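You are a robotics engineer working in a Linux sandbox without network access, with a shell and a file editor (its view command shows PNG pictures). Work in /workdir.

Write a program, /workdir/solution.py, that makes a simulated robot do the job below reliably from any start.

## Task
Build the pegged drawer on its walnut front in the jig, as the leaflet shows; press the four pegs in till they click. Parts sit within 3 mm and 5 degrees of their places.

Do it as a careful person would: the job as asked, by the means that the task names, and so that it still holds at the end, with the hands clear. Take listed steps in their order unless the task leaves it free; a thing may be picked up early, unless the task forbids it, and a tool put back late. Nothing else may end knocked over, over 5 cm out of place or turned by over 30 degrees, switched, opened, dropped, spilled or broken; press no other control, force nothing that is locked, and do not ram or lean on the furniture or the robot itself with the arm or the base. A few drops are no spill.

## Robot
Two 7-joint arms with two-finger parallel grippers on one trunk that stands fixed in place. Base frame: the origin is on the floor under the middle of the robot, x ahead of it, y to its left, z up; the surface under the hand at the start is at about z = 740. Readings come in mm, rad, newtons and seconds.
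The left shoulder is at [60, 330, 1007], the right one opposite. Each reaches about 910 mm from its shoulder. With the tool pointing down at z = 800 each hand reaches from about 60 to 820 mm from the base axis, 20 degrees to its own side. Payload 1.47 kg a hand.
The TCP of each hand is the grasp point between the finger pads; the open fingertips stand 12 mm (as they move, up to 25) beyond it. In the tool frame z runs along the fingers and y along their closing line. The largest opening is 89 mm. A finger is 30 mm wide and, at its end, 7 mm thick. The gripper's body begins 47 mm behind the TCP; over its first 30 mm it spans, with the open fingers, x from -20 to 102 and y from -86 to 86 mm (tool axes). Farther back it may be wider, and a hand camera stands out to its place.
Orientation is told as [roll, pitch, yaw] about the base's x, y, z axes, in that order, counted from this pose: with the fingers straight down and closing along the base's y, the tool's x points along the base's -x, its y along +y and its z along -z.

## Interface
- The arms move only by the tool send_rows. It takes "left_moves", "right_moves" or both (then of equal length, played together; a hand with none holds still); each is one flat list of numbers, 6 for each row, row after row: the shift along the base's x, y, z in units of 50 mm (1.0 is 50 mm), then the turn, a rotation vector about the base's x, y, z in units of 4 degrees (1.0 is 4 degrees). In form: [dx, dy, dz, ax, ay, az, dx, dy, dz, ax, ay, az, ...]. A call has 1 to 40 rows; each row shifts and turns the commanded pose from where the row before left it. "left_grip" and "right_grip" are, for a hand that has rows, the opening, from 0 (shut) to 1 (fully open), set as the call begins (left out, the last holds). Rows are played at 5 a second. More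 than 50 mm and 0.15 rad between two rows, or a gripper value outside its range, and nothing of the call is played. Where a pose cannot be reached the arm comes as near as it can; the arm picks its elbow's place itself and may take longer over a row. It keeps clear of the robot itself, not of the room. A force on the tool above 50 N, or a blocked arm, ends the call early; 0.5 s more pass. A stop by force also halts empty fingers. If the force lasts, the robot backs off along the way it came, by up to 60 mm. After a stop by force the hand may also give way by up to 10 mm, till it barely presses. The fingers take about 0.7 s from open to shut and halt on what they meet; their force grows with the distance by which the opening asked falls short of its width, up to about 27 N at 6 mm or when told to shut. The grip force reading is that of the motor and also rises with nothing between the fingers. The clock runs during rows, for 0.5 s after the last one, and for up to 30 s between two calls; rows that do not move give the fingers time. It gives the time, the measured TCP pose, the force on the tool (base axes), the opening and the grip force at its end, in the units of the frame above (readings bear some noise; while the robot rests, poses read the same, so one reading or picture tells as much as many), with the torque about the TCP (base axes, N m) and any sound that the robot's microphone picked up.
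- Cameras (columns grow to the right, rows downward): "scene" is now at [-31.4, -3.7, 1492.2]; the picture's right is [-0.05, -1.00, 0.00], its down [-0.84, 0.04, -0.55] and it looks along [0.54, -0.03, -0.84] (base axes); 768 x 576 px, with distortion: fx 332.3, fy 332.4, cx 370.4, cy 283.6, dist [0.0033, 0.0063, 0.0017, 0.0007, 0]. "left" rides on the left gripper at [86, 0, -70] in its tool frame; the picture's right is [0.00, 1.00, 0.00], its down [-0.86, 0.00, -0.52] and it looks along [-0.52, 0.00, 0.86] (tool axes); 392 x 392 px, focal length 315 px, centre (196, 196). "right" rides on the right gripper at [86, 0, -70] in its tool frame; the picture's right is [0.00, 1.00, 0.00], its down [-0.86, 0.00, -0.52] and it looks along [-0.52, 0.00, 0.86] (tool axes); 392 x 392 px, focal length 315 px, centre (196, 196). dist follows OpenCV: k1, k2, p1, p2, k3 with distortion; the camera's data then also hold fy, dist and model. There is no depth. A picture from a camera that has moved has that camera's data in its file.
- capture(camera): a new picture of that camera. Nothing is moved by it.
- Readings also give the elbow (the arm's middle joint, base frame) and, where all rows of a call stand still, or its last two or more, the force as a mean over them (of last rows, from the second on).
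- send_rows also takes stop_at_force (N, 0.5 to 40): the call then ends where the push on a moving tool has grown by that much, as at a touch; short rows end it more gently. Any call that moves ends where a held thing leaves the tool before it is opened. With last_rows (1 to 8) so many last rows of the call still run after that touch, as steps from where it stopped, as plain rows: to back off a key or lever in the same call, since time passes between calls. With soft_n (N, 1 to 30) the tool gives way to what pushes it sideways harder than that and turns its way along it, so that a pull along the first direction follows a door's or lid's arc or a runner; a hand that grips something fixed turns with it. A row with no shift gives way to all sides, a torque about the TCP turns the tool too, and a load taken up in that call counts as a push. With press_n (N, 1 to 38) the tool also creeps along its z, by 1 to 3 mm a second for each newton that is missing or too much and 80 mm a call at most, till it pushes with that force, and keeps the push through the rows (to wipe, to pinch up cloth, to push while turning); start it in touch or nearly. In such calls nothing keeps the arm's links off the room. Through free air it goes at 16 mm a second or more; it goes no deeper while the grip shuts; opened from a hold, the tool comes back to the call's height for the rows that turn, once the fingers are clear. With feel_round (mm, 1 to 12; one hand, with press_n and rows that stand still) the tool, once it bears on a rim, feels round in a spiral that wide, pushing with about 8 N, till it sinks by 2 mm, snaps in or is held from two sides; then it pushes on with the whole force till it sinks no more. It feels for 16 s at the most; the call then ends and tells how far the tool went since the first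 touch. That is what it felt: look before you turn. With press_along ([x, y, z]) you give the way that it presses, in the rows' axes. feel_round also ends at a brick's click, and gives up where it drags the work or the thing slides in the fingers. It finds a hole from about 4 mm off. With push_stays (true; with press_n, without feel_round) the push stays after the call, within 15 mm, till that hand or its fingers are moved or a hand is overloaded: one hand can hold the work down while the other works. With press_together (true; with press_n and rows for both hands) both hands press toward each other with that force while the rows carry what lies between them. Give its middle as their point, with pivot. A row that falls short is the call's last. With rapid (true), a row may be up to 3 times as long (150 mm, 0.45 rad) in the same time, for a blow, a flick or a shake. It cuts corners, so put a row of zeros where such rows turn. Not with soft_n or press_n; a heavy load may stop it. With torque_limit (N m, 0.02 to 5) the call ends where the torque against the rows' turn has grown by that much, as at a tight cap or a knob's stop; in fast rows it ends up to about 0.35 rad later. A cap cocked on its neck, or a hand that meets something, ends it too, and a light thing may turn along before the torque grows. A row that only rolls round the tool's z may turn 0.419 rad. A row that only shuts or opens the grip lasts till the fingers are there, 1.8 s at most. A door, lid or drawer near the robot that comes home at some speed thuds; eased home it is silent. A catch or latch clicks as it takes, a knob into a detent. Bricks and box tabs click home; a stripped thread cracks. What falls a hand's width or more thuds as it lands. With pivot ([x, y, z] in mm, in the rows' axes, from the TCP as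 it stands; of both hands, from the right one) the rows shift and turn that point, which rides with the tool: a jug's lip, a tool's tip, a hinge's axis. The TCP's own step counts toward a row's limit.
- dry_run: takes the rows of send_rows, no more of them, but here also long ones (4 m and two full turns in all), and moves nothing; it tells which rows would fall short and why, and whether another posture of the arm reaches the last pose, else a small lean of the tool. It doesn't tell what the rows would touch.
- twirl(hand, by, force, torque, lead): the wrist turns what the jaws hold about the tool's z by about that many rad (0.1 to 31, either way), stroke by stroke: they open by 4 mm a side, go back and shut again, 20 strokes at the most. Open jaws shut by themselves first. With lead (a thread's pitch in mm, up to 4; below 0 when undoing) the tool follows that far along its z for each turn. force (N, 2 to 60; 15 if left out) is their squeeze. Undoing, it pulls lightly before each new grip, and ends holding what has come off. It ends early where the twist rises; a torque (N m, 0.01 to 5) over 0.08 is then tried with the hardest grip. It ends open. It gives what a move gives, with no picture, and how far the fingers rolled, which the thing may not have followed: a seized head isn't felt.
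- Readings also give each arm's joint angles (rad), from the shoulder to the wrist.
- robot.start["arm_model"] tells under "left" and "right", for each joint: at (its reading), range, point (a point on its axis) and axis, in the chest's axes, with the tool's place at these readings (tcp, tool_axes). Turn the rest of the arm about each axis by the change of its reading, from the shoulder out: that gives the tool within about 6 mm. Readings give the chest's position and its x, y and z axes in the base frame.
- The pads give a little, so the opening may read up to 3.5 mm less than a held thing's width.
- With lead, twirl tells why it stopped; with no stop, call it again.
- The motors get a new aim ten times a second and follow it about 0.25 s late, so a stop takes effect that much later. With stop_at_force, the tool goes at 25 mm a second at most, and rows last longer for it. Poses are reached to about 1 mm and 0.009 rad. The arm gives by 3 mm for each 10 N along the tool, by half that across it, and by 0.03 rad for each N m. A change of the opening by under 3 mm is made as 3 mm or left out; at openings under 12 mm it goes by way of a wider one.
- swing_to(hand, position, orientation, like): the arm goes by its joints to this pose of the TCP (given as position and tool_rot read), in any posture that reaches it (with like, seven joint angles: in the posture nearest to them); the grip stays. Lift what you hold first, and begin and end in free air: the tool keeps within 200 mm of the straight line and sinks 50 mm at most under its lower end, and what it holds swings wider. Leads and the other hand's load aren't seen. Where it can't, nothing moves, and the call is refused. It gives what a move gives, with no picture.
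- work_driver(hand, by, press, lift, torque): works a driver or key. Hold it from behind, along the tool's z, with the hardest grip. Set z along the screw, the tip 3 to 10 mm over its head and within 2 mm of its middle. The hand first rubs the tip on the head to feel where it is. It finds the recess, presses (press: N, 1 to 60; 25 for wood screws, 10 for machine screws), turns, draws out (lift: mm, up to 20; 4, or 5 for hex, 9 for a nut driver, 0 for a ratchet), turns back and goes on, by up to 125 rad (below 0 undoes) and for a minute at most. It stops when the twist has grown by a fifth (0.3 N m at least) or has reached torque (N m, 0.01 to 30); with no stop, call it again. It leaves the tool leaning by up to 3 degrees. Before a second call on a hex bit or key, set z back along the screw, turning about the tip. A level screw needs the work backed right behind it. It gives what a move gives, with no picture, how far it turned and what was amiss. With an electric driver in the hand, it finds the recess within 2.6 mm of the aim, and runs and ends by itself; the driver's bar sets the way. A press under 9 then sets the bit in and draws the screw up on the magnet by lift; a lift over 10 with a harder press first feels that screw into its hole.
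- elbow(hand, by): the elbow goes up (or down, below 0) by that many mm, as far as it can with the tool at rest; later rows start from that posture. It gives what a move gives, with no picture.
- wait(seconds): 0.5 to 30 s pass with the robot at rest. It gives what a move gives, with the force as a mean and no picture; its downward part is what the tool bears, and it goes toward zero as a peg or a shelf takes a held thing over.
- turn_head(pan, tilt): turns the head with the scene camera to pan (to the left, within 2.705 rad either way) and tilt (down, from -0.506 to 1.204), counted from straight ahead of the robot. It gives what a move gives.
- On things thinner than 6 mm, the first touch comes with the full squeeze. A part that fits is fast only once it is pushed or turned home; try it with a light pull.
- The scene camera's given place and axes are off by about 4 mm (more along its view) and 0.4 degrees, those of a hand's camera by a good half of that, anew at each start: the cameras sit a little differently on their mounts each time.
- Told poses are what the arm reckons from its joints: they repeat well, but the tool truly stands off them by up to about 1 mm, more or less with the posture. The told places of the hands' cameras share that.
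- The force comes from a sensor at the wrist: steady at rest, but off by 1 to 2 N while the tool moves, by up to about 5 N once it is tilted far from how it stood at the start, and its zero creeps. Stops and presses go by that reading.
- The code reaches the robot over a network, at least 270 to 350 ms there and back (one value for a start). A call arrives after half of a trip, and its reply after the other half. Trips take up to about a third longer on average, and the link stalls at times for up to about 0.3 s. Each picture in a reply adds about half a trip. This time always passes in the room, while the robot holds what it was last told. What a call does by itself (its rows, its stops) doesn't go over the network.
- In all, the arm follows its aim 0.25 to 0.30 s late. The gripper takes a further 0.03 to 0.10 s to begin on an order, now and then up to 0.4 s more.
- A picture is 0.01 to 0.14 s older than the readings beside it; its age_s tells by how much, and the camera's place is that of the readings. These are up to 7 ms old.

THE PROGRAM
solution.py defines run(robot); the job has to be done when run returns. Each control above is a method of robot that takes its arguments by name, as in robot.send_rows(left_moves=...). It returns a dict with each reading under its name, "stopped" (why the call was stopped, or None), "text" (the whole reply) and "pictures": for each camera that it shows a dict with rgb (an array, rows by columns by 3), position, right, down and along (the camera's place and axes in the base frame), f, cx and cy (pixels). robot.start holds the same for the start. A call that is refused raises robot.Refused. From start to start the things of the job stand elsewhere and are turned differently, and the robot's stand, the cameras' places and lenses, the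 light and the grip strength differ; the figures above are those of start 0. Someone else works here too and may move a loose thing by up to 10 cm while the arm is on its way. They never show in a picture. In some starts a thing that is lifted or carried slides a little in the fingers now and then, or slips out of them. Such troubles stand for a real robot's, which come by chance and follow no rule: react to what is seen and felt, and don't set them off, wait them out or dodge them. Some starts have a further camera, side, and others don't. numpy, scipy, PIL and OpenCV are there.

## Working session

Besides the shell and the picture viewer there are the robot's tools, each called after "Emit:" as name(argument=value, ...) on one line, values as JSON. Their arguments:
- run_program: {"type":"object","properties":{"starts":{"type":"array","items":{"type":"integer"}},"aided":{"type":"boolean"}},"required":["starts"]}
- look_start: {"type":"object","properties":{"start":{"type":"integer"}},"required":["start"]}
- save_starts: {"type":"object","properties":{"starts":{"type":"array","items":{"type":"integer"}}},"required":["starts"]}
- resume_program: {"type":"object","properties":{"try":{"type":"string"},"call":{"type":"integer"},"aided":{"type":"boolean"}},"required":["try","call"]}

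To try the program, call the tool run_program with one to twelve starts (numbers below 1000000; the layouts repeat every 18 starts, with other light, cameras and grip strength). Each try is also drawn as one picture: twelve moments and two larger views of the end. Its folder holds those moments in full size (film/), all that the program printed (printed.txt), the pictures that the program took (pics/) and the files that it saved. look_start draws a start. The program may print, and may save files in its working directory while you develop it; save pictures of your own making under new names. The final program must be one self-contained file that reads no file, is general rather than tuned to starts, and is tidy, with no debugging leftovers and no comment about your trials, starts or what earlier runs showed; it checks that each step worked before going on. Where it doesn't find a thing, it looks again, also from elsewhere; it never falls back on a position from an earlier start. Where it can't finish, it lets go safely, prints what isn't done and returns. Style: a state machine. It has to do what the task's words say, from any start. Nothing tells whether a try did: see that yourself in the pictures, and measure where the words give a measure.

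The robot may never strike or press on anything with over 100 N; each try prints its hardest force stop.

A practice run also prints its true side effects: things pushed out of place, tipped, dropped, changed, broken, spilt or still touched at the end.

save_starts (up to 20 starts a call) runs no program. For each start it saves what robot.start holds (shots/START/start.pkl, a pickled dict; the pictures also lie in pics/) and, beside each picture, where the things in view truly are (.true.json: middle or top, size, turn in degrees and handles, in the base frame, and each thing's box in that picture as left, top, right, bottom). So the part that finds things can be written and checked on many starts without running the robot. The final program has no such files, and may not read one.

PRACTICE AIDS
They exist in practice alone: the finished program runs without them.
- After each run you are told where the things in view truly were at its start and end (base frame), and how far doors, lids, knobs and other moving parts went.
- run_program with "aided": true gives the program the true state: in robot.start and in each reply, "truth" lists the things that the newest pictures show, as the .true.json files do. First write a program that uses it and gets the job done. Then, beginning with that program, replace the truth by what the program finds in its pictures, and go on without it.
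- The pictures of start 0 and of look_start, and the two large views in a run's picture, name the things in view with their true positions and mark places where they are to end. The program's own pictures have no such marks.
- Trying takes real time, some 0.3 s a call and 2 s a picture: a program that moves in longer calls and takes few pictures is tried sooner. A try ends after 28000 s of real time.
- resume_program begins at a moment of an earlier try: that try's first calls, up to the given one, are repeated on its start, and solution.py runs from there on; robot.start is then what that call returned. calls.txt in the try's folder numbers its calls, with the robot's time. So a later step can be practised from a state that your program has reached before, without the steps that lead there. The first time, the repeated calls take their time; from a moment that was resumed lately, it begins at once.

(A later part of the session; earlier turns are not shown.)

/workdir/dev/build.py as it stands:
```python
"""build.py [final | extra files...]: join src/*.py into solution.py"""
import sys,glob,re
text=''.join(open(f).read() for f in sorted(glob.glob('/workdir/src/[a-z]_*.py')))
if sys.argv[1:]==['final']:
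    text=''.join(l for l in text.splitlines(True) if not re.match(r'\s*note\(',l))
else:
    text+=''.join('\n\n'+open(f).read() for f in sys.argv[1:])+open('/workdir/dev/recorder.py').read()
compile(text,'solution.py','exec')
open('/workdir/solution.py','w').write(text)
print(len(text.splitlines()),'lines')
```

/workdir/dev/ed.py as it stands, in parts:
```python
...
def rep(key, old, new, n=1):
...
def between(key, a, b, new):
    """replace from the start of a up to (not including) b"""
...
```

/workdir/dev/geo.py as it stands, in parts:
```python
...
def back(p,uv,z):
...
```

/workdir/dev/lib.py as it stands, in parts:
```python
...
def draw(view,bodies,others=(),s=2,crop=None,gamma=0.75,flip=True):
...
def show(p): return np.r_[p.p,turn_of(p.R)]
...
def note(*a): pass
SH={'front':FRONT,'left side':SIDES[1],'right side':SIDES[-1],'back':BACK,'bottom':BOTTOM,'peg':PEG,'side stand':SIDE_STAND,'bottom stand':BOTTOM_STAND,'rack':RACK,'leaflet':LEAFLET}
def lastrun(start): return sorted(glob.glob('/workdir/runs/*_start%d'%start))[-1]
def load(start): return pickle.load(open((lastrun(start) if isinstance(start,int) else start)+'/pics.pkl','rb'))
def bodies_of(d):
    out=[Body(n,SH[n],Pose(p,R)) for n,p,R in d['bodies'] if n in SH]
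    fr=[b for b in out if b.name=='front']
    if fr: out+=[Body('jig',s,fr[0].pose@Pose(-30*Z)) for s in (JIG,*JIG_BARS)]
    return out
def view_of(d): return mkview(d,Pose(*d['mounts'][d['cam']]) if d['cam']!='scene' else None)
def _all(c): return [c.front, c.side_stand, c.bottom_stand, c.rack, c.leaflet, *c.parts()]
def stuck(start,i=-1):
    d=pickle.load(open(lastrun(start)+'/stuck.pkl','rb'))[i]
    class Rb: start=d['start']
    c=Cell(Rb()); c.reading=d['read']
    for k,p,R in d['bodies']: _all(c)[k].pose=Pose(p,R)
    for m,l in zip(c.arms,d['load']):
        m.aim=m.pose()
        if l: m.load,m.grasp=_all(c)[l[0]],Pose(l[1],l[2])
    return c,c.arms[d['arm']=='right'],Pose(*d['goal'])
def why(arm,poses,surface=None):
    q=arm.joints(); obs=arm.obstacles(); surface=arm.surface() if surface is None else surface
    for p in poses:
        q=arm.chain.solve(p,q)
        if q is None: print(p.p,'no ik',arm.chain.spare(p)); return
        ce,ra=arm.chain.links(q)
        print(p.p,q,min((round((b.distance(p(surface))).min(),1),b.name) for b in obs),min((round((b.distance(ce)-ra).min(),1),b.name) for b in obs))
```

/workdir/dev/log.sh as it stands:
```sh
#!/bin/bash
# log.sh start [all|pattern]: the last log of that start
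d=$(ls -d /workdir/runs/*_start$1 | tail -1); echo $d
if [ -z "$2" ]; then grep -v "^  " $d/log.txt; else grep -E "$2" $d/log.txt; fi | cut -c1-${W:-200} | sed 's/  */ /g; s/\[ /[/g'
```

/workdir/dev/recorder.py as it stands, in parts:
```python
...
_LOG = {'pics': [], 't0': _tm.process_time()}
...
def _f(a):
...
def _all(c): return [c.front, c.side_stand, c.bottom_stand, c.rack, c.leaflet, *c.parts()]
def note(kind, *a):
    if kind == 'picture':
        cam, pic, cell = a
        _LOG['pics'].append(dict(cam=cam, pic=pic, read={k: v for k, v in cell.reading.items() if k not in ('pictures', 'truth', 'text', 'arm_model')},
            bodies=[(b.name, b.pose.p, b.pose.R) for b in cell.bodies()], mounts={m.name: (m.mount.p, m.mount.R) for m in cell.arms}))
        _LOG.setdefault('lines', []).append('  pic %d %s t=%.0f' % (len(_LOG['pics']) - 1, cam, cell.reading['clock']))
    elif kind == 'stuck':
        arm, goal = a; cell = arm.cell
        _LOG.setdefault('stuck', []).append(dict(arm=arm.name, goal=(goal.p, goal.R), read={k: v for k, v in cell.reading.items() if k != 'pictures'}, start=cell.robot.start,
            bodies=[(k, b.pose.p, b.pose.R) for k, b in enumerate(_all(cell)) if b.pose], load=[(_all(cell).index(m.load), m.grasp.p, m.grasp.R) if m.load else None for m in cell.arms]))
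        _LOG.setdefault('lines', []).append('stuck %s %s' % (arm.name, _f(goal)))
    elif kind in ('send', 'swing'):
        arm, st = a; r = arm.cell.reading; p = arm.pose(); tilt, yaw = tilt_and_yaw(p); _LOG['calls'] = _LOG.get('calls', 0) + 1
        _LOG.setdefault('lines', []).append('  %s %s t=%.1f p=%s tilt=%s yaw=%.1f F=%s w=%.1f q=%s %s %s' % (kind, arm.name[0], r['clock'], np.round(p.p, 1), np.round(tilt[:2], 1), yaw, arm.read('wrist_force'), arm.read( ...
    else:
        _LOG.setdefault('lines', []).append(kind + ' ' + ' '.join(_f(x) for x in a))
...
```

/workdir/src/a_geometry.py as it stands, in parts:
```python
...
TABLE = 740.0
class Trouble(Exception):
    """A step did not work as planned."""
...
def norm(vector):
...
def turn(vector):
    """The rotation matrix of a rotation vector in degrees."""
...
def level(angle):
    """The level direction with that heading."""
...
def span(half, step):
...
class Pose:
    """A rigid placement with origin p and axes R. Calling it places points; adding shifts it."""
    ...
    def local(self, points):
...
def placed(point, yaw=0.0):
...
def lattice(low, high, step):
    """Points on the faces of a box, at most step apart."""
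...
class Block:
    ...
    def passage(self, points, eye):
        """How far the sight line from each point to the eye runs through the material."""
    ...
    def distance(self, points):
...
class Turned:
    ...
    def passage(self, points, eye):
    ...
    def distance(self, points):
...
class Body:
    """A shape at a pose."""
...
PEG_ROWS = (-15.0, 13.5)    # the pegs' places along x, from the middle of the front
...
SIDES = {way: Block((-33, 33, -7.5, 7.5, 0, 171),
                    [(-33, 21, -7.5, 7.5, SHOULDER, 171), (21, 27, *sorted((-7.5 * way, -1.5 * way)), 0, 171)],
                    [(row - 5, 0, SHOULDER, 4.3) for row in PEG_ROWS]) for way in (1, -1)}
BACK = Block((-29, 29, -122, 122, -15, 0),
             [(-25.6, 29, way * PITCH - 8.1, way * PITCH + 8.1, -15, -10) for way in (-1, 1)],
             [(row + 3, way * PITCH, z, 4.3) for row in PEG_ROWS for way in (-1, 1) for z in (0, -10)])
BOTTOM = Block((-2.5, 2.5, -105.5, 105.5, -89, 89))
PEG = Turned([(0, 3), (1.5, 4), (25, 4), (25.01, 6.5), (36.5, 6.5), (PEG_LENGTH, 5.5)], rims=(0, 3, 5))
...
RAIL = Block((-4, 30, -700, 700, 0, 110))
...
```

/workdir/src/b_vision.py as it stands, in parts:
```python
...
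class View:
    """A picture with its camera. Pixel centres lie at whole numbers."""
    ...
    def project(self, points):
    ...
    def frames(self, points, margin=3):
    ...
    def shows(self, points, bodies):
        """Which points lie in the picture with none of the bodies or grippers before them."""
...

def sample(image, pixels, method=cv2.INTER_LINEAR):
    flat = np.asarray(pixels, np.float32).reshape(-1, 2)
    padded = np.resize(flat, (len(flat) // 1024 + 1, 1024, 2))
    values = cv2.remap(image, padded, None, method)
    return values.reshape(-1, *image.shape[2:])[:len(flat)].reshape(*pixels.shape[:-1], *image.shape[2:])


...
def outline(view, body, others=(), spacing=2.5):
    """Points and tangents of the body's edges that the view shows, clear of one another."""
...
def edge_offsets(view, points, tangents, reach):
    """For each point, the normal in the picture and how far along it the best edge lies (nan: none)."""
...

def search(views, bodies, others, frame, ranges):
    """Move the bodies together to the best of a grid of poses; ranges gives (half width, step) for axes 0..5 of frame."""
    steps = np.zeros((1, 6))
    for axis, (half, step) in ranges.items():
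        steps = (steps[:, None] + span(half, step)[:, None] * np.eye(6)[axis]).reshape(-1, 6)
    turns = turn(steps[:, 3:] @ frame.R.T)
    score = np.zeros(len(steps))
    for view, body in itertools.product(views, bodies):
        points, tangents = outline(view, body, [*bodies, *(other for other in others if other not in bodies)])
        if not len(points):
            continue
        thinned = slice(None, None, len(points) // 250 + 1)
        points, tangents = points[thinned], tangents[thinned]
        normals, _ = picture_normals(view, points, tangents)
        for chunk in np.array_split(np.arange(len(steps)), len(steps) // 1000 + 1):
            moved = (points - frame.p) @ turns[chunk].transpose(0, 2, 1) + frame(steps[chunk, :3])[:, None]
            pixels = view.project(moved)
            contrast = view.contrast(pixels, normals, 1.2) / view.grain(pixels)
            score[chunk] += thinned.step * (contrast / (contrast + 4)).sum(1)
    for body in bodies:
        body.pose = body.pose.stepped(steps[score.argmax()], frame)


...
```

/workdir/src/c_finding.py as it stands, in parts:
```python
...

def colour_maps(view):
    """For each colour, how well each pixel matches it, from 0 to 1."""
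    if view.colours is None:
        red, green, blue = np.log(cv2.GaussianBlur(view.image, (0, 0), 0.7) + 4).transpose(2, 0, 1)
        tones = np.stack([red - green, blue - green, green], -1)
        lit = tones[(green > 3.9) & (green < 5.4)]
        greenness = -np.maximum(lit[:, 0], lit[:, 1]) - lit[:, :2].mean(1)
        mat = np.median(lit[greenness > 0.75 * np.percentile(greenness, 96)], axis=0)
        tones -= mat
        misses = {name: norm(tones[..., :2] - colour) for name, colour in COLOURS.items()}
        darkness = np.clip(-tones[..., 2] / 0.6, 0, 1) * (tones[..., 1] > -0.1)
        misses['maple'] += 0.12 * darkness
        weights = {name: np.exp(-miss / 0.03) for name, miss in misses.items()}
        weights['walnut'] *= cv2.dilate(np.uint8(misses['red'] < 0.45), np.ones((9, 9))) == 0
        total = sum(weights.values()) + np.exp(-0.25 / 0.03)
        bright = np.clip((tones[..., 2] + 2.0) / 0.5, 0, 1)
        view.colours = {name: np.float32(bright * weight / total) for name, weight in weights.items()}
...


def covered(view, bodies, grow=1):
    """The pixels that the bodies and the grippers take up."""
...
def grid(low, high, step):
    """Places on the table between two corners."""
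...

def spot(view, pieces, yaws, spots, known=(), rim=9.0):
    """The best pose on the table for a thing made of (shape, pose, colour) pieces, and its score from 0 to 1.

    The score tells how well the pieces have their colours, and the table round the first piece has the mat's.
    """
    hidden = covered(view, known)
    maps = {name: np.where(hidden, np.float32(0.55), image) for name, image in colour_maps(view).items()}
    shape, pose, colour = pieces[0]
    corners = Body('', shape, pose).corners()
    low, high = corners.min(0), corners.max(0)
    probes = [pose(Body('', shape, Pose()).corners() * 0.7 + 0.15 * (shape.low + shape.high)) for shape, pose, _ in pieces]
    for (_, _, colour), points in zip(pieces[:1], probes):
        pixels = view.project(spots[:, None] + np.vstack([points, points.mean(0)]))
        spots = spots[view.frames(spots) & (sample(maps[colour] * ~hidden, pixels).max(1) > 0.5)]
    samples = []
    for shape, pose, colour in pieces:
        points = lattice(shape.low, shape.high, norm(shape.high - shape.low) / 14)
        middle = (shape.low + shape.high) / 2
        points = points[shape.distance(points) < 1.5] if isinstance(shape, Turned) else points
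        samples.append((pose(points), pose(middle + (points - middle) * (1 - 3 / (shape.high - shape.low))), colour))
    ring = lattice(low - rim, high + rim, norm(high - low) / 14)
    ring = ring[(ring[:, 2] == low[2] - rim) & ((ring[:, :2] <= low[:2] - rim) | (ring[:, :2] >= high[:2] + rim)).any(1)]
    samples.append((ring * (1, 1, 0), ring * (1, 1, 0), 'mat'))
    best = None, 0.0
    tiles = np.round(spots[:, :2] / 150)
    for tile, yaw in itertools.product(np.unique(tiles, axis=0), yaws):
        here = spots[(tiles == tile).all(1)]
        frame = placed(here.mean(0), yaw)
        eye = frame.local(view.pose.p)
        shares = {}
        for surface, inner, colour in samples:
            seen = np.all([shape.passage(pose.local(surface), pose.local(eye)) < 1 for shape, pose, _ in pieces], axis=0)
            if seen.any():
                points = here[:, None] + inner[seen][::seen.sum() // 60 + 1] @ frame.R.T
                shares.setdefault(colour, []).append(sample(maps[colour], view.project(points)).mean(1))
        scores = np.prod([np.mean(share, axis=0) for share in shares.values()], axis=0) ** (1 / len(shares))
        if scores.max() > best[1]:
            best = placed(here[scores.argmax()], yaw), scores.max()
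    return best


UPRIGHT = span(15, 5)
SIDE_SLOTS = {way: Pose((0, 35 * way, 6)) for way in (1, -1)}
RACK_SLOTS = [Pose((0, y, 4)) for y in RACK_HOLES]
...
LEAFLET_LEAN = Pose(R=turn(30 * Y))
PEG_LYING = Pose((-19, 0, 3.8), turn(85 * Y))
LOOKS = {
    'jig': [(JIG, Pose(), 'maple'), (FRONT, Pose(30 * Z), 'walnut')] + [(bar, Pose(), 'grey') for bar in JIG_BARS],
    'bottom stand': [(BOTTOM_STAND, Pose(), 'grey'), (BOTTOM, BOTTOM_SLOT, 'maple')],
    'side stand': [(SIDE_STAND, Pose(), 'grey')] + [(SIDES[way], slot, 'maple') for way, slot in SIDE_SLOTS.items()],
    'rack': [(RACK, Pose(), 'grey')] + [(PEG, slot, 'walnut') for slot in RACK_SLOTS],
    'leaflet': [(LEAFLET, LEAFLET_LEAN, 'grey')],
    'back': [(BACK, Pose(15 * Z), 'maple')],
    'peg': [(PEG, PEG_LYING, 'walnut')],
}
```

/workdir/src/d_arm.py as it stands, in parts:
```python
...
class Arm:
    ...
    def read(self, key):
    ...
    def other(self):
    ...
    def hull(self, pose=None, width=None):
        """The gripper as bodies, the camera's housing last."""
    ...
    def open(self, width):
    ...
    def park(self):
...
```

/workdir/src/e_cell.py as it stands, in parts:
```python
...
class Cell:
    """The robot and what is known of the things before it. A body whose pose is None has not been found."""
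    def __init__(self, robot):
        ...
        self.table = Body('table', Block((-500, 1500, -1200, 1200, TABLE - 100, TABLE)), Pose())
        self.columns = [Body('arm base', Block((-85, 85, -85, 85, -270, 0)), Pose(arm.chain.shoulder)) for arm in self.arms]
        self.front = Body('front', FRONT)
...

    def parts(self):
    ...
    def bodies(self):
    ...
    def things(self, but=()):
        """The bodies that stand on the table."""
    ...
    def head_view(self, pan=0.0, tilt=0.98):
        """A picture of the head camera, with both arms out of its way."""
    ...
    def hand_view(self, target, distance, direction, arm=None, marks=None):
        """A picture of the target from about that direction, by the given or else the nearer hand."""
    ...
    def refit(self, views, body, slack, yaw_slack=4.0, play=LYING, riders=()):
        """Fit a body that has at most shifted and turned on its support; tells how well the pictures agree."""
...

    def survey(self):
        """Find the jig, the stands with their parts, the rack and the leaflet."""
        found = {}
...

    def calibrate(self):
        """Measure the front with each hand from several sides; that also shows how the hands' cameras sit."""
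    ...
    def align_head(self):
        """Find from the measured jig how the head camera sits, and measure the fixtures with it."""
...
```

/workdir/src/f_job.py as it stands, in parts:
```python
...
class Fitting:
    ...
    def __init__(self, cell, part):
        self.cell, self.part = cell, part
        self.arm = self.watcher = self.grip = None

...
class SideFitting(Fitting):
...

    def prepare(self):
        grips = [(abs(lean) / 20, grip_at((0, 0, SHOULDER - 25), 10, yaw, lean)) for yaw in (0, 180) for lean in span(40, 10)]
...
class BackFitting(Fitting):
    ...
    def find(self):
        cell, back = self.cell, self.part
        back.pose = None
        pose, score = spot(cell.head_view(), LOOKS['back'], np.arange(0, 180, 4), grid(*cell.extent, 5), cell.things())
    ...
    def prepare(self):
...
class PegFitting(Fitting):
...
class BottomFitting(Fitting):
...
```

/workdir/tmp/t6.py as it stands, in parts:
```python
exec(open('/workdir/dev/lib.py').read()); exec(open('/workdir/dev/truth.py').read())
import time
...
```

```bash
cd /workdir; cat > tmp/e.py <<'E'
import sys; sys.path.insert(0,'/workdir/dev')
from ed import *
rep('b','def sample(image, pixels, method=cv2.INTER_LINEAR):','def sample(image, pixels, method=cv2.INTER_LINEAR, outside=0.0):')
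rep('b','cv2.remap(image, padded, None, method)','cv2.remap(image, padded, None, method, borderValue=outside)')
rep('b','''def search(views''','''def support(views, body, others=()):
    """Evidence for the body's pose: sharp edges where they should be count for it, and missing ones against it."""
    total = 0.0
    for view in views:
        _, offsets, contrast = edge_offsets(view, *outline(view, body, others), 1.5)
        total += np.sum((abs(offsets) < 0.8) * contrast / (contrast + 4) - 0.3)
    return total


def search(views''')
between('c','def spot(','UPRIGHT =','''def spot(view, pieces, yaws, spots, known=(), rim=9.0):
    """The best pose on the table for a thing made of (shape, pose, colour) pieces, and its score from 0 to 1.

    The score tells how well the pieces have their colours, and the table round the first piece has the mat's.
    """
    hidden = covered(view, known)
    maps = {name: np.where(hidden, np.float32(UNSEEN), image) for name, image in colour_maps(view).items()}
    samples = []
    for shape, pose, colour in pieces:
        points = lattice(shape.low, shape.high, norm(shape.high - shape.low) / 14)
        middle = (shape.low + shape.high) / 2
        points = points[shape.distance(points) < 1.5] if isinstance(shape, Turned) else points
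        samples.append((pose(points), pose(middle + (points - middle) * (1 - 3 / (shape.high - shape.low))), colour))
    surface, core, colour = samples[0]
    low, high = surface.min(0), surface.max(0)
    ring = lattice(low - rim, high + rim, norm(high - low) / 14)
    ring = ring[(ring[:, 2] == low[2] - rim) & ((ring[:, :2] <= low[:2] - rim) | (ring[:, :2] >= high[:2] + rim)).any(1)]
    samples.append((ring * (1, 1, 0), ring * (1, 1, 0), 'mat'))
    probes = [(0, 0, high[2])] + [0.35 * (high - low)[:2].max() * level(way) + high[2] * Z for way in range(0, 360, 15)]
    spots = spots[view.frames(spots, -60)]
    spots = spots[sample(maps[colour] * ~hidden, view.project(spots[:, None] + probes)).max(1, initial=0) > 0.5]
    best = None, 0.0
    tiles = np.round(spots[:, :2] / 150)
    for tile, yaw in itertools.product(np.unique(tiles, axis=0), yaws):
        here = spots[(tiles == tile).all(1)]
        frame = placed(here.mean(0), yaw)
        eye = frame.local(view.pose.p)
        shares = {}
        for surface, inner, colour in samples:
            seen = np.all([shape.passage(pose.local(surface), pose.local(eye)) < 1 for shape, pose, _ in pieces], axis=0)
            if seen.any():
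                points = here[:, None] + inner[seen][::seen.sum() // 60 + 1] @ frame.R.T
                shares.setdefault(colour, []).append(sample(maps[colour], view.project(points), outside=UNSEEN).mean(1))
        scores = np.prod([np.mean(share, axis=0) for share in shares.values()], axis=0) ** (1 / len(shares))
        here, scores = here[scores > max(best[1], 0.4)], scores[scores > max(best[1], 0.4)]
        for body in known if len(here) else ():
            scores *= body.distance(here[:, None] + core @ frame.R.T).min(1) > -6
        if scores.max(initial=0) > best[1]:
            best = placed(here[scores.argmax()], yaw), scores.max()
    return best


''')
rep('c','''

def colour_maps''','''UNSEEN = 0.5


def colour_maps''')
between('c','UPRIGHT =','SIDE_SLOTS =','')
rep('c','''    'back': [(BACK, Pose(15 * Z), 'maple')],
    'peg': [(PEG, PEG_LYING, 'walnut')],
}''','''}


def resting(shape, *turns):
    """The poses of a shape that lies on a plane after each of the turns, and after another half turn about z."""
    poses = []
    for vector, yaw in itertools.product(turns, (0, 180)):
        R = turn(yaw * Z) @ turn(vector)
        corners = Body('', shape, Pose(R=R)).corners()
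        poses.append(Pose(-np.append(corners.mean(0)[:2], corners[:, 2].min()), R))
    return poses


LIES = {BACK: resting(BACK, 0 * X, 180 * X), BOTTOM: resting(BOTTOM, 90 * Y),
        PEG: [placed(0 * Z, yaw) @ Pose((-19, 0, 3.8), turn(84 * Y)) for yaw in (0, 180)],
        **{shape: resting(shape, 90 * X, -90 * X) for shape in SIDES.values()}}''')
rep('c',"PEG_LYING = Pose((-19, 0, 3.8), turn(85 * Y))\n","")
rep('e','''    def survey(self):''','''    def views_of_table(self):
        """Pictures of the head camera, then of the hands' cameras over the parts of the table not yet seen."""
        unseen = grid(self.extent[0] + 20, self.extent[1] - 20, 25)
        unseen = unseen[np.all([body.distance(unseen) > 3 for body in self.things()], axis=0)]
        view = self.head_view()
        for _ in range(12):
            if view:
                unseen = unseen[~view.shows(unseen + 5 * Z, self.things())]
                yield view
            if not len(unseen):
                return
            neighbours = norm(unseen[:, None] - unseen) < 150
            patch = neighbours[(neighbours.sum(1) / (150 + norm(unseen - self.front.pose.p)) ** 3).argmax()]
            try:
                view = self.hand_view(unseen[patch].mean(0), 380, Z, marks=unseen[patch] + 5 * Z)
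                patch &= norm(unseen - unseen[patch].mean(0)) < 60
            except Trouble:
                view = None
            unseen = unseen[~patch]

    def spot_part(self, view, part, low, high):
        """The frame on the table in which the view shows the part lying, or None."""
        size = norm(part.shape.high - part.shape.low)
        yaws, step = (np.arange(0, 360, 15), 2.5) if part.shape is PEG else (np.arange(0, 180, 4), 5)
        spots = grid(np.maximum(low[:2], self.extent[0]), np.minimum(high[:2], self.extent[1]), step)
        pieces = [(part.shape, LIES[part.shape][0], 'walnut' if part.shape is PEG else 'maple')]
        frame, score = spot(view, pieces, yaws, spots, self.things([part]), min(9, size / 8))
        note('spot', part.name, frame, score)
        return frame if score > 0.57 else None

    def examine(self, part, frame):
        """Measure from close by how a part lies that was seen about there; tells whether it is there."""
        size = norm(part.shape.high - part.shape.low)
        for _ in range(3):
            part.pose = frame @ LIES[part.shape][0]
            view = self.hand_view(frame.p, 170 + 0.6 * size, Z, marks=(part.corners() + part.middle()) / 2 + 9 * Z)
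            before, frame = frame, self.spot_part(view, part, frame.p - 130, frame.p + 130)
            if not frame:
                break
            if norm(frame.p - before.p) < 35:
                fits = []
                for lie in LIES[part.shape]:
                    part.pose = frame @ lie
                    share = self.refit([view], part, 7, 1000 / size)
                    fits.append((support([view], part, self.things()), share, part.pose))
                note('lies', [round(fit[0]) for fit in fits])
                _, share, part.pose = max(fits, key=lambda fit: fit[0])
                if share > 0.55:
                    return True
        part.pose = None
        return False

    def locate(self, part):
        """Find a part that lies loose on the table."""
        last, part.pose = part.pose, None
        if last and self.examine(part, placed(np.append(last.p[:2], TABLE))):
            return
        for view in self.views_of_table():
            frame = self.spot_part(view, part, *self.extent)
            if frame and self.examine(part, frame):
                return
        raise Trouble(f'cannot find the {part.name}')

    def survey(self):''')
between('f','''        cell, back = self.cell, self.part
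        back.pose = None''','    def prepare(','''        self.cell.locate(self.part)

''')
E
python3 tmp/e.py && python3 dev/build.py; cat > tmp/a.py <<'E'
exec(open('/workdir/dev/lib.py').read())
import time
P=load(10); d=P[30]; v=view_of(d); B=bodies_of(d)+[Body('rail',RAIL,Pose((901,0,740)))]
t=time.time(); f,s=spot(v,[(BACK,LIES[BACK][0],'maple')],np.arange(0,180,4),grid((200,-700),(900,600),5),B); print(show(f),s,time.time()-t)
for n in LOOKS:
    t=time.time(); f,s=spot(view_of(P[0]),LOOKS[n],span(15,5),grid((200,-700),(900,600),5 if n!='leaflet' else 12)); print(n,show(f),s,time.time()-t)
E
python3 tmp/a.py
```

```text
1719 lines
[645.  90. 740.   0.   0.   8.] 0.62995046 2.2560243606567383
jig [430. -45. 740.   0.   0.   0.] 0.8009756 3.571946620941162
bottom stand [ 475. -355.  740.    0.    0.    0.] 0.88976955 1.866666316986084
side stand [470. 240. 740.   0.   0.   5.] 0.92657727 2.9676079750061035
rack [330. 235. 740.   0.   0.   0.] 0.795981 8.152490377426147
leaflet [596. 224. 740.   0.   0.  10.] 0.80965084 0.4621608257293701
```

```bash
cd /workdir; python3 - <<'E'
p='dev/recorder.py'; s=open(p).read()
i=s.index("    if kind == 'picture':"); j=s.index("    elif kind in ('send'")
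s=s[:i]+"""    if kind == 'picture':
        cam, pic, cell = a
        _LOG['pics'].append(dict(cam=cam, pic=pic, **_state(cell)))
        _LOG.setdefault('lines', []).append('  pic %d %s t=%.0f' % (len(_LOG['pics']) - 1, cam, cell.reading['clock']))
    elif kind == 'stuck':
        arm, goal = a
        _LOG.setdefault('stuck', []).append(dict(arm=arm.name, goal=(goal.p, goal.R), **_state(arm.cell)))
        _LOG.setdefault('lines', []).append('stuck %s %s' % (arm.name, _f(goal)))
"""+s[j:]
s=s.replace("def note(kind","""def _p(x): return x and (x.p, x.R)
def _state(cell):
    return dict(read={k: v for k, v in cell.reading.items() if k not in ('pictures', 'text', 'arm_model')}, start=cell.robot.start, extent=cell.extent,
        poses=[_p(b.pose) for b in _all(cell)], mounts=[_p(m.mount) for m in cell.arms] + [_p(cell.head_mount)],
        load=[(_all(cell).index(m.load), _p(m.grasp), m.load_width) if m.load else None for m in cell.arms])
def note(kind""")
open(p,'w').write(s)
p='dev/lib.py'; s=open(p).read()
i=s.index("def bodies_of"); j=s.index("def why")
s=s[:i]+"""def _all(c): return [c.front, c.side_stand, c.bottom_stand, c.rack, c.leaflet, *c.parts()]
def _P(x): return x and Pose(*x)
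def cell_of(d):
    class Rb: start=d['start']
    c=Cell(Rb()); c.reading=d['read']; c.extent=d['extent']; c.head_mount=_P(d['mounts'][2])
    for b,p in zip(_all(c),d['poses']): b.pose=_P(p)
    for m,l,mt in zip(c.arms,d['load'],d['mounts']):
        m.aim=m.pose(); m.mount=_P(mt)
        if l: m.load,m.grasp,m.load_width=_all(c)[l[0]],_P(l[1]),l[2]
    return c
def view_of(d,c=None):
    c=c or cell_of(d)
    if d['cam']=='scene': return View(d['pic'],c.head_mount,[b for a in c.arms for b in a.bodies()])
    a=c.arms[d['cam']=='right']; return View(d['pic'],a.mount,a.hull()[:-1]+a.other().bodies())
def stuck(start,i=-1):
    d=pickle.load(open((lastrun(start) if isinstance(start,int) else start)+'/stuck.pkl','rb'))[i]; c=cell_of(d)
    return c,c.arms[d['arm']=='right'],Pose(*d['goal'])
"""+s[j:]
open(p,'w').write(s)
E
python3 dev/build.py; cat > dev/pic.py <<'E'
"""pic.py start i j k ... [s=scale] [raw] [cols=n]: pictures of the last run with the model as it stood at the next picture or stuck"""
exec(open('/workdir/dev/lib.py').read())
a=sys.argv[1:]; P=load(int(a[0]) if a[0].isdigit() else '/workdir/runs/'+a[0]); opt=dict(x.split('=') for x in a[1:] if '=' in x); ims=[]
for i in [int(x) for x in a[1:] if x.lstrip('-').isdigit()]:
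    d=P[i]; c=cell_of(d); v=view_of(d,c); B=c.things()
    im=draw(v,[] if 'raw' in a else [b for b in B if b.name not in('arm base','prop','rail','jig','leaflet')],B,s=float(opt.get('s',1.5)))
    cv2.putText(im,'%d %s'%(i%len(P),d['cam']),(4,14),0,0.5,(255,255,255)); ims.append(im)
tile(ims,int(opt.get('cols',min(len(ims),2 if len(ims)<5 else 3))))
E
```

```text
1722 lines
```

Emit:
run_program(starts=[10])

```text
start 10: the program ran to its end; ended at 266 s after 130 calls; force stops 0; side effects: none; picture: runs/023_start10/film.png
truly, at the start (base frame, mm): left maple side middle [465.0, 265.0, 832.0], turned -90.0 degrees; right maple side middle [465.0, 195.0, 831.0], turned -90.0 degrees; housed maple back middle [349.0, -430.0, 748.0], turned -127.0 degrees; sliding plywood bottom middle [478.0, -360.0, 835.0], turned -90.0 degrees; button peg middle [330.0, 284.0, 763.0], turned -90.0 degrees; button peg middle [330.0, 248.0, 763.0], turned -90.0 degrees; button peg middle [330.0, 212.0, 763.0], turned -90.0 degrees; button peg middle [330.0, 176.0, 763.0], turned -90.0 degrees; leaflet middle [694.0, 199.0, 873.0], turned -81.0 degrees; grooved drawer front middle [430.0, -50.0, 761.0], turned -90.0 degrees
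truly, at the end (base frame, mm): left maple side middle [435.0, 58.0, 847.0], turned -90.0 degrees; right maple side middle [435.0, -158.0, 846.0], turned -90.0 degrees; housed maple back middle [347.0, -429.0, 748.0], turned -131.0 degrees; sliding plywood bottom middle [478.0, -360.0, 835.0], turned -90.0 degrees; button peg middle [330.0, 248.0, 763.0], turned -90.0 degrees; button peg middle [330.0, 212.0, 763.0], turned -90.0 degrees; button peg middle [330.0, 176.0, 763.0], turned -90.0 degrees; grooved drawer front middle [430.0, -50.0, 761.0], turned -90.0 degrees; leaflet middle [694.0, 199.0, 873.0], turned -81.0 degrees
stopped: the back slipped out of the fingers
cpu 43 s, 33 pictures, 67 moves
```

```bash
cd /workdir; W=200 dev/log.sh 10 | sed -n '/spot back/,$p'
```

```text
spot back [348.64 -432.18 740. 0. 0. 144. ] 0.67
spot back [348.64 -432.18 740. 0. 0. 144. ] 0.91
refit back [348.04 -429.29 755.23 0.01 0.03 142.36] 0.88 317
refit back [348.01 -429.29 755.17 -0.02 0.01 -37.63] 1.00 316
refit back [348.09 -429.27 740.11 -58.05 -170.37 0.02] 0.68 417
refit back [348.24 -429.15 740.1 170.36 -58.04 -0.01] 0.69 410
lies [147, 184, 116, 121]
plan back right 1.79 [0. 0. 7. 127.28 -127.28 -0. ]
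refit back [349.46 -427.9 754.99 0.1 -0.01 -37.56] 1.00 352
```

```bash
cd /workdir; W=260 dev/log.sh 10 . | tail -7; tail -5 runs/023_start10/calls.txt; ls runs/023_start10/film; grep -n "slip\|left the tool" runs/0*/printed.txt | cut -c1-220 | head
```

```text
 pic 32 right t=254
refit back [349.46 -427.9 754.99 0.1 -0.01 -37.56] 1.00 352
 send r t=255.2 p=[349.7 -429.2 806.8] tilt=[-0.2 0.1] yaw=52.2 F=[-0.4, -0.2, -0.2] w=76.0 q=[-0. -0.2 -0.3 2.8 -0.2 0.6 2. ] 
 send r t=258.2 p=[349.4 -429. 761.5] tilt=[-0.1 0.2] yaw=52.3 F=[-0.1, 0.1, 0.1] w=76.0 q=[0. -0.1 -0.4 2.8 -0.1 0.4 1.9] 
 send r t=260.2 p=[349.1 -428.8 761.7] tilt=[-0.1 0.2] yaw=52.3 F=[-0.2, -0.2, -0.1] w=57.6 q=[0. -0.1 -0.4 2.8 -0.1 0.4 1.9] 
 send r t=262.3 p=[348.9 -429.7 791.6] tilt=[-0.1 0.2] yaw=52.3 F=[-0.1, 0.5, -1.3] w=57.6 q=[-0. -0.2 -0.3 2.8 -0.1 0.5 2. ] 
 send r t=265.6 p=[349. -429.6 875.6] tilt=[-0.2 0.2] yaw=52.3 F=[-0.5, 0.2, -0.2] w=0.0 q=[-0. -0.5 -0.3 2.7 -0.2 0.9 2.1] stopped in row 7 (right hand): the held thing left the tool; the commanded pose is now the 
126 258.2 s send_rows
127 260.2 s send_rows
128 262.3 s send_rows
129 263.5 s dry_run
130 265.6 s send_rows
00_0s.png
01_11s.png
02_46s.png
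03_65s.png
04_87s.png
05_103s.png
06_121s.png
07_148s.png
08_178s.png
09_212s.png
10_235s.png
11_266s.png
runs/005_start3/printed.txt:45: r cmd [ 330. -425.  800.] err [ 0.2  1.  -0.5] [ 0 -5 -2] F [0.2, 0.0, -0.1] M [-0.01, 0.05, 0.0] w 0.0 20.2 t 88.2 stopped in row 6 (right hand): the held thing left the tool; the command
runs/011_start4/printed.txt:12: l cmd [565. 415. 942.] [0. 0. 0.] err [  0.3   0.7 -19.6] [ -11   -9 2332] F [-3.5, -0.9, 13.1] w 39.6 t 62.8 stopped in row 4 (left hand): the held thing left the tool; the comman 
runs/011_start4/printed.txt:29: r cmd [ 528.  -60. 1085.] [  0.   0. -90.] err [  0.2 -54.7  -1.1] [-6  4  5] F [-0.4, 0.2, -0.6] w 0.0 t 210.2 stopped in row 6 (right hand): the held thing left the tool; the comma thud
runs/023_start10/printed.txt:1:stopped: the back slipped out of the fingers
```

```bash
cd /workdir; cat > tmp/e.py <<'E'
import sys; sys.path.insert(0,'/workdir/dev')
from ed import *
between('f','def run(robot):',None,'')
E
python3 tmp/e.py; cat > src/g_run.py <<'E'
# ---------------------------------------------------------------- the state machine

class State(enum.Enum):
    SURVEY = enum.auto()
    CHOOSE = enum.auto()
    FIND = enum.auto()
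    TAKE = enum.auto()
    SEAT = enum.auto()
    CHECK = enum.auto()
    RECOVER = enum.auto()
    FINISH = enum.auto()
    END = enum.auto()


class Job:
    """Each state is a method that does its step and names the next state."""

    def __init__(self, robot):
        self.cell = cell = Cell(robot)
        self.fittings = [SideFitting(cell, -1), SideFitting(cell, 1), BackFitting(cell),
                         *(PegFitting(cell, way, row) for row in PEG_ROWS for way in (-1, 1)), BottomFitting(cell)]
        self.fitting = None
        self.troubles = 0

    def run(self):
        state = State.SURVEY
        while state is not State.END:
            try:
                state = getattr(self, state.name.lower())()
            except Trouble as trouble:
                print(f'{state.name.lower()}: {trouble}')
                note('TROUBLE', trouble)
                self.troubles += 1
                state = State.RECOVER if isinstance(trouble, Dropped) and self.troubles < 5 else State.END

    def survey(self):
        self.cell.survey()
        self.cell.calibrate()
        self.cell.align_head()
        return State.CHOOSE

    def choose(self):
        self.fitting = next((fitting for fitting in self.fittings if not fitting.done), None)
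        return State.FIND if self.fitting else State.FINISH

    def find(self):
        self.fitting.find()
        return State.TAKE

    def take(self):
        self.fitting.prepare()
        self.fitting.take()
        return State.SEAT

    def seat(self):
        self.fitting.seat()
        return State.CHECK

    def check(self):
        self.fitting.done = self.fitting.check()
        if not self.fitting.done:
            raise Trouble(f'the {self.fitting.part.name} does not sit right')
        return State.CHOOSE

    def recover(self):
        self.fitting.part.pose = None
        return State.CHOOSE

    def finish(self):
        for arm in self.cell.arms:
            arm.park()
        return State.END


def run(robot):
    Job(robot).run()
E
sed -i 's/^        self.arm = self.watcher = self.grip = None/&\n        self.done = False/' src/f_job.py; python3 dev/build.py
```

```text
1783 lines
```

Emit:
run_program(starts=[10])

```text
start 10: the program ran to its end; ended at 383 s after 205 calls; force stops 0; side effects: dr back is still touched; picture: runs/024_start10/film.png
truly, at the start (base frame, mm): left maple side middle [465.0, 265.0, 832.0], turned -90.0 degrees; right maple side middle [465.0, 195.0, 831.0], turned -90.0 degrees; housed maple back middle [349.0, -430.0, 748.0], turned -127.0 degrees; sliding plywood bottom middle [478.0, -360.0, 835.0], turned -90.0 degrees; button peg middle [330.0, 284.0, 763.0], turned -90.0 degrees; button peg middle [330.0, 248.0, 763.0], turned -90.0 degrees; button peg middle [330.0, 212.0, 763.0], turned -90.0 degrees; button peg middle [330.0, 176.0, 763.0], turned -90.0 degrees; leaflet middle [694.0, 199.0, 873.0], turned -81.0 degrees; grooved drawer front middle [430.0, -50.0, 761.0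], turned -90.0 degrees
truly, at the end (base frame, mm): left maple side middle [436.0, 58.0, 847.0], turned -90.0 degrees; right maple side middle [435.0, -157.0, 846.0], turned -90.0 degrees; housed maple back middle [423.0, -49.0, 925.0], turned -90.0 degrees; sliding plywood bottom middle [478.0, -360.0, 835.0], turned -90.0 degrees; button peg middle [330.0, 284.0, 763.0], turned -90.0 degrees; button peg middle [330.0, 248.0, 763.0], turned -90.0 degrees; button peg middle [330.0, 212.0, 763.0], turned -90.0 degrees; button peg middle [330.0, 176.0, 763.0], turned -90.0 degrees; grooved drawer front middle [430.0, -50.0, 761.0], turned -90.0 degrees; leaflet middle [694.0, 199.0, 873.0], turned -81.0 degrees
seat: the back slipped out of the fingers
seat: the back does not go onto the second side
cpu 55 s, 55 pictures, 110 moves
```

```bash
cd /workdir; W=200 dev/log.sh 10 | sed -n '/plan back/,$p'
```

```text
plan back right 1.79 [0. 0. 7. 127.28 -127.28 -0. ]
refit back [349.37 -427.7 754.97 0.1 -0.01 -37.54] 1.00 345
TROUBLE the back slipped out of the fingers
spot back [348.6 -427.76 740. 0. 0. 140. ] 0.68
spot back [348.6 -427.76 740. 0. 0. 144. ] 0.92
refit back [348.35 -428.09 755.16 0.02 0.03 142.21] 0.86 315
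refit back [348.43 -427.98 755.15 -0.02 0.01 -37.79] 1.00 314
refit back [348.47 -427.92 740.09 -58.29 -170.29 0.03] 0.67 409
refit back [348.59 -427.84 740.09 170.28 -58.28 -0.01] 0.70 411
lies [142, 184, 114, 125]
plan back right 1.79 [0. 0. 7. 127.28 -127.28 -0. ]
refit back [349.94 -426.47 755.02 0.1 -0.01 -37.74] 1.00 354
measure back [426.09 -52.17 972.64 -1.7 -0.47 -0.72] 0.88 529 in hand moved [0.53 -2.78 1.15 0.42 -0.7 -0.23]
measure back [425.64 -50.72 944.41 -2.46 -0.19 -0.98] 0.57 537 in hand moved [1.3 -0.15 -0.65 -0.18 -0.18 -0.25]
measure back [425.12 -50.2 937.4 -2.1 -0.12 -0.64] 0.57 547 in hand moved [0.58 -0.13 -0.29 -0.16 -0.04 -0.06]
enter back [-0.21 -1. -4.24] [-0.1, 0.2, -1.4]
no watcher the left hand cannot get a view
no swing left
measure back [425.96 -53.23 932.6 -0.19 0.35 -0.68] 0.11 217 in hand moved [0.31 -0.04 -1.22 0.13 0. -0.03]
measure back [426.18 -55.51 943.24 1.59 0.36 -0.83] 0.61 196 in hand moved [0.18 -2.31 10.63 1.78 0.02 -0.15]
second end [-0.66 -2.49 2.55] [0.13 -5.6 8.54] [0.1, 0.4, -1.2]
measure back [425.95 -51.82 942.24 0.86 -0.34 -0.66] 0.61 192 in hand moved [0.01 -0.4 1.02 1.28 0.01 0.14]
second end [-0.39 0.98 2.9 ] [-0.25 -2.07 6.18] [-2.3, -0.8, 11.6]
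measure back [425.99 -52.03 942.18 0.47 -0.34 -0.5 ] 0.60 192 in hand moved [0.04 -0.3 0.14 0.92 0.01 0.04]
second end [-0.05 0.65 3.59] [-0.51 -2.37 5.38] [-2.1, -0.9, 11.7]
measure back [425.97 -51.39 941.52 0.34 -0.29 -0.48] 0.62 192 in hand moved [-0.12 -0.21 0.07 0.67 0. 0.02]
second end [-0.04 1.26 3.17] [-0.57 -1.76 4.46] [-1.9, -0.9, 11.6]
measure back [425.9 -52.66 941.56 0.04 -0.24 -0.41] 0.61 190 in hand moved [-0.17 -0.26 0.65 0.8 -0. 0.07]
second end [0.01 -0.09 3.76] [-0.79 -3.11 3.96] [-1.5, -0.8, 10.2]
measure back [425.94 -51.23 941.81 0.02 -0.18 -0.42] 0.60 188 in hand moved [0.05 -0.23 0.59 0.66 0. 0.11]
second end [0.02 1.33 4.06] [-0.75 -1.68 4.16] [-1.7, -0.8, 11.9]
measure back [425.95 -51.94 941.87 0.2 -0.36 -0.52] 0.62 185 in hand moved [0.04 -0.25 0.4 0.7 0. -0.01]
second end [-0.11 0.67 3.78] [-0.51 -2.35 4.56] [-1.9, -0.8, 12.0]
measure back [426.02 -52.25 942.12 -0.05 -0.36 -0.44] 0.62 185 in hand moved [-0.12 -0.2 0.58 0.55 -0. 0.08]
second end [0.11 0.3 4.5 ] [-0.59 -2.72 4.34] [-1.9, -1.0, 11.8]
measure back [426. -51.55 942.11 -0.41 -0.36 -0.36] 0.62 183 in hand moved [-0.01 -0.08 0.33 0.22 -0. 0.13]
second end [0.23 0.89 5.16] [-0.76 -2.12 3.66] [-1.9, -0.6, 11.7]
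measure back [425.93 -50.39 941.62 -0.22 -0.42 -0.47] 0.62 183 in hand moved [0.15 -0.16 0.09 0.42 0. -0.01]
second end [-0.03 2.11 4.31] [-0.6 -0.91 3.54] [-2.0, -0.9, 12.0]
measure back [425.91 -51.78 941.64 -0.3 -0.42 -0.49] 0.63 182 in hand moved [-0.1 -0.14 0.47 0.38 -0. 0.09]
second end [-0.08 0.7 4.48] [-0.58 -2.32 3.4 ] [-2.1, -0.7, 11.6]
measure back [425.83 -51.36 941.31 -0.57 -0.43 -0.4 ] 0.63 185 in hand moved [-0.3 -0.03 -0.07 0.07 -0.01 -0.02]
second end [0. 1.05 4.66] [-0.83 -1.97 2.55] [-2.6, -0.9, 12.0]
TROUBLE the back does not go onto the second side
```

```bash
cd /workdir; W=150 dev/log.sh 10 "pic|measure back|watcher" | sed -n '/measure back/,$p' | head -12 | cut -c1-60;  python3 dev/pic.py 10 36 37 40 41 42 43 s=1.4
```

```text
measure back [426.09 -52.17 972.64 -1.7 -0.47 -0.72] 0.88 52
 pic 38 right t=323
 pic 39 left t=323
measure back [425.64 -50.72 944.41 -2.46 -0.19 -0.98] 0.57 5
 pic 40 right t=327
 pic 41 left t=327
measure back [425.12 -50.2 937.4 -2.1 -0.12 -0.64] 0.57 547 
no watcher the left hand cannot get a view
 pic 42 right t=349
measure back [425.96 -53.23 932.6 -0.19 0.35 -0.68] 0.11 217
 pic 43 right t=349
measure back [426.18 -55.51 943.24 1.59 0.36 -0.83] 0.61 196
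```

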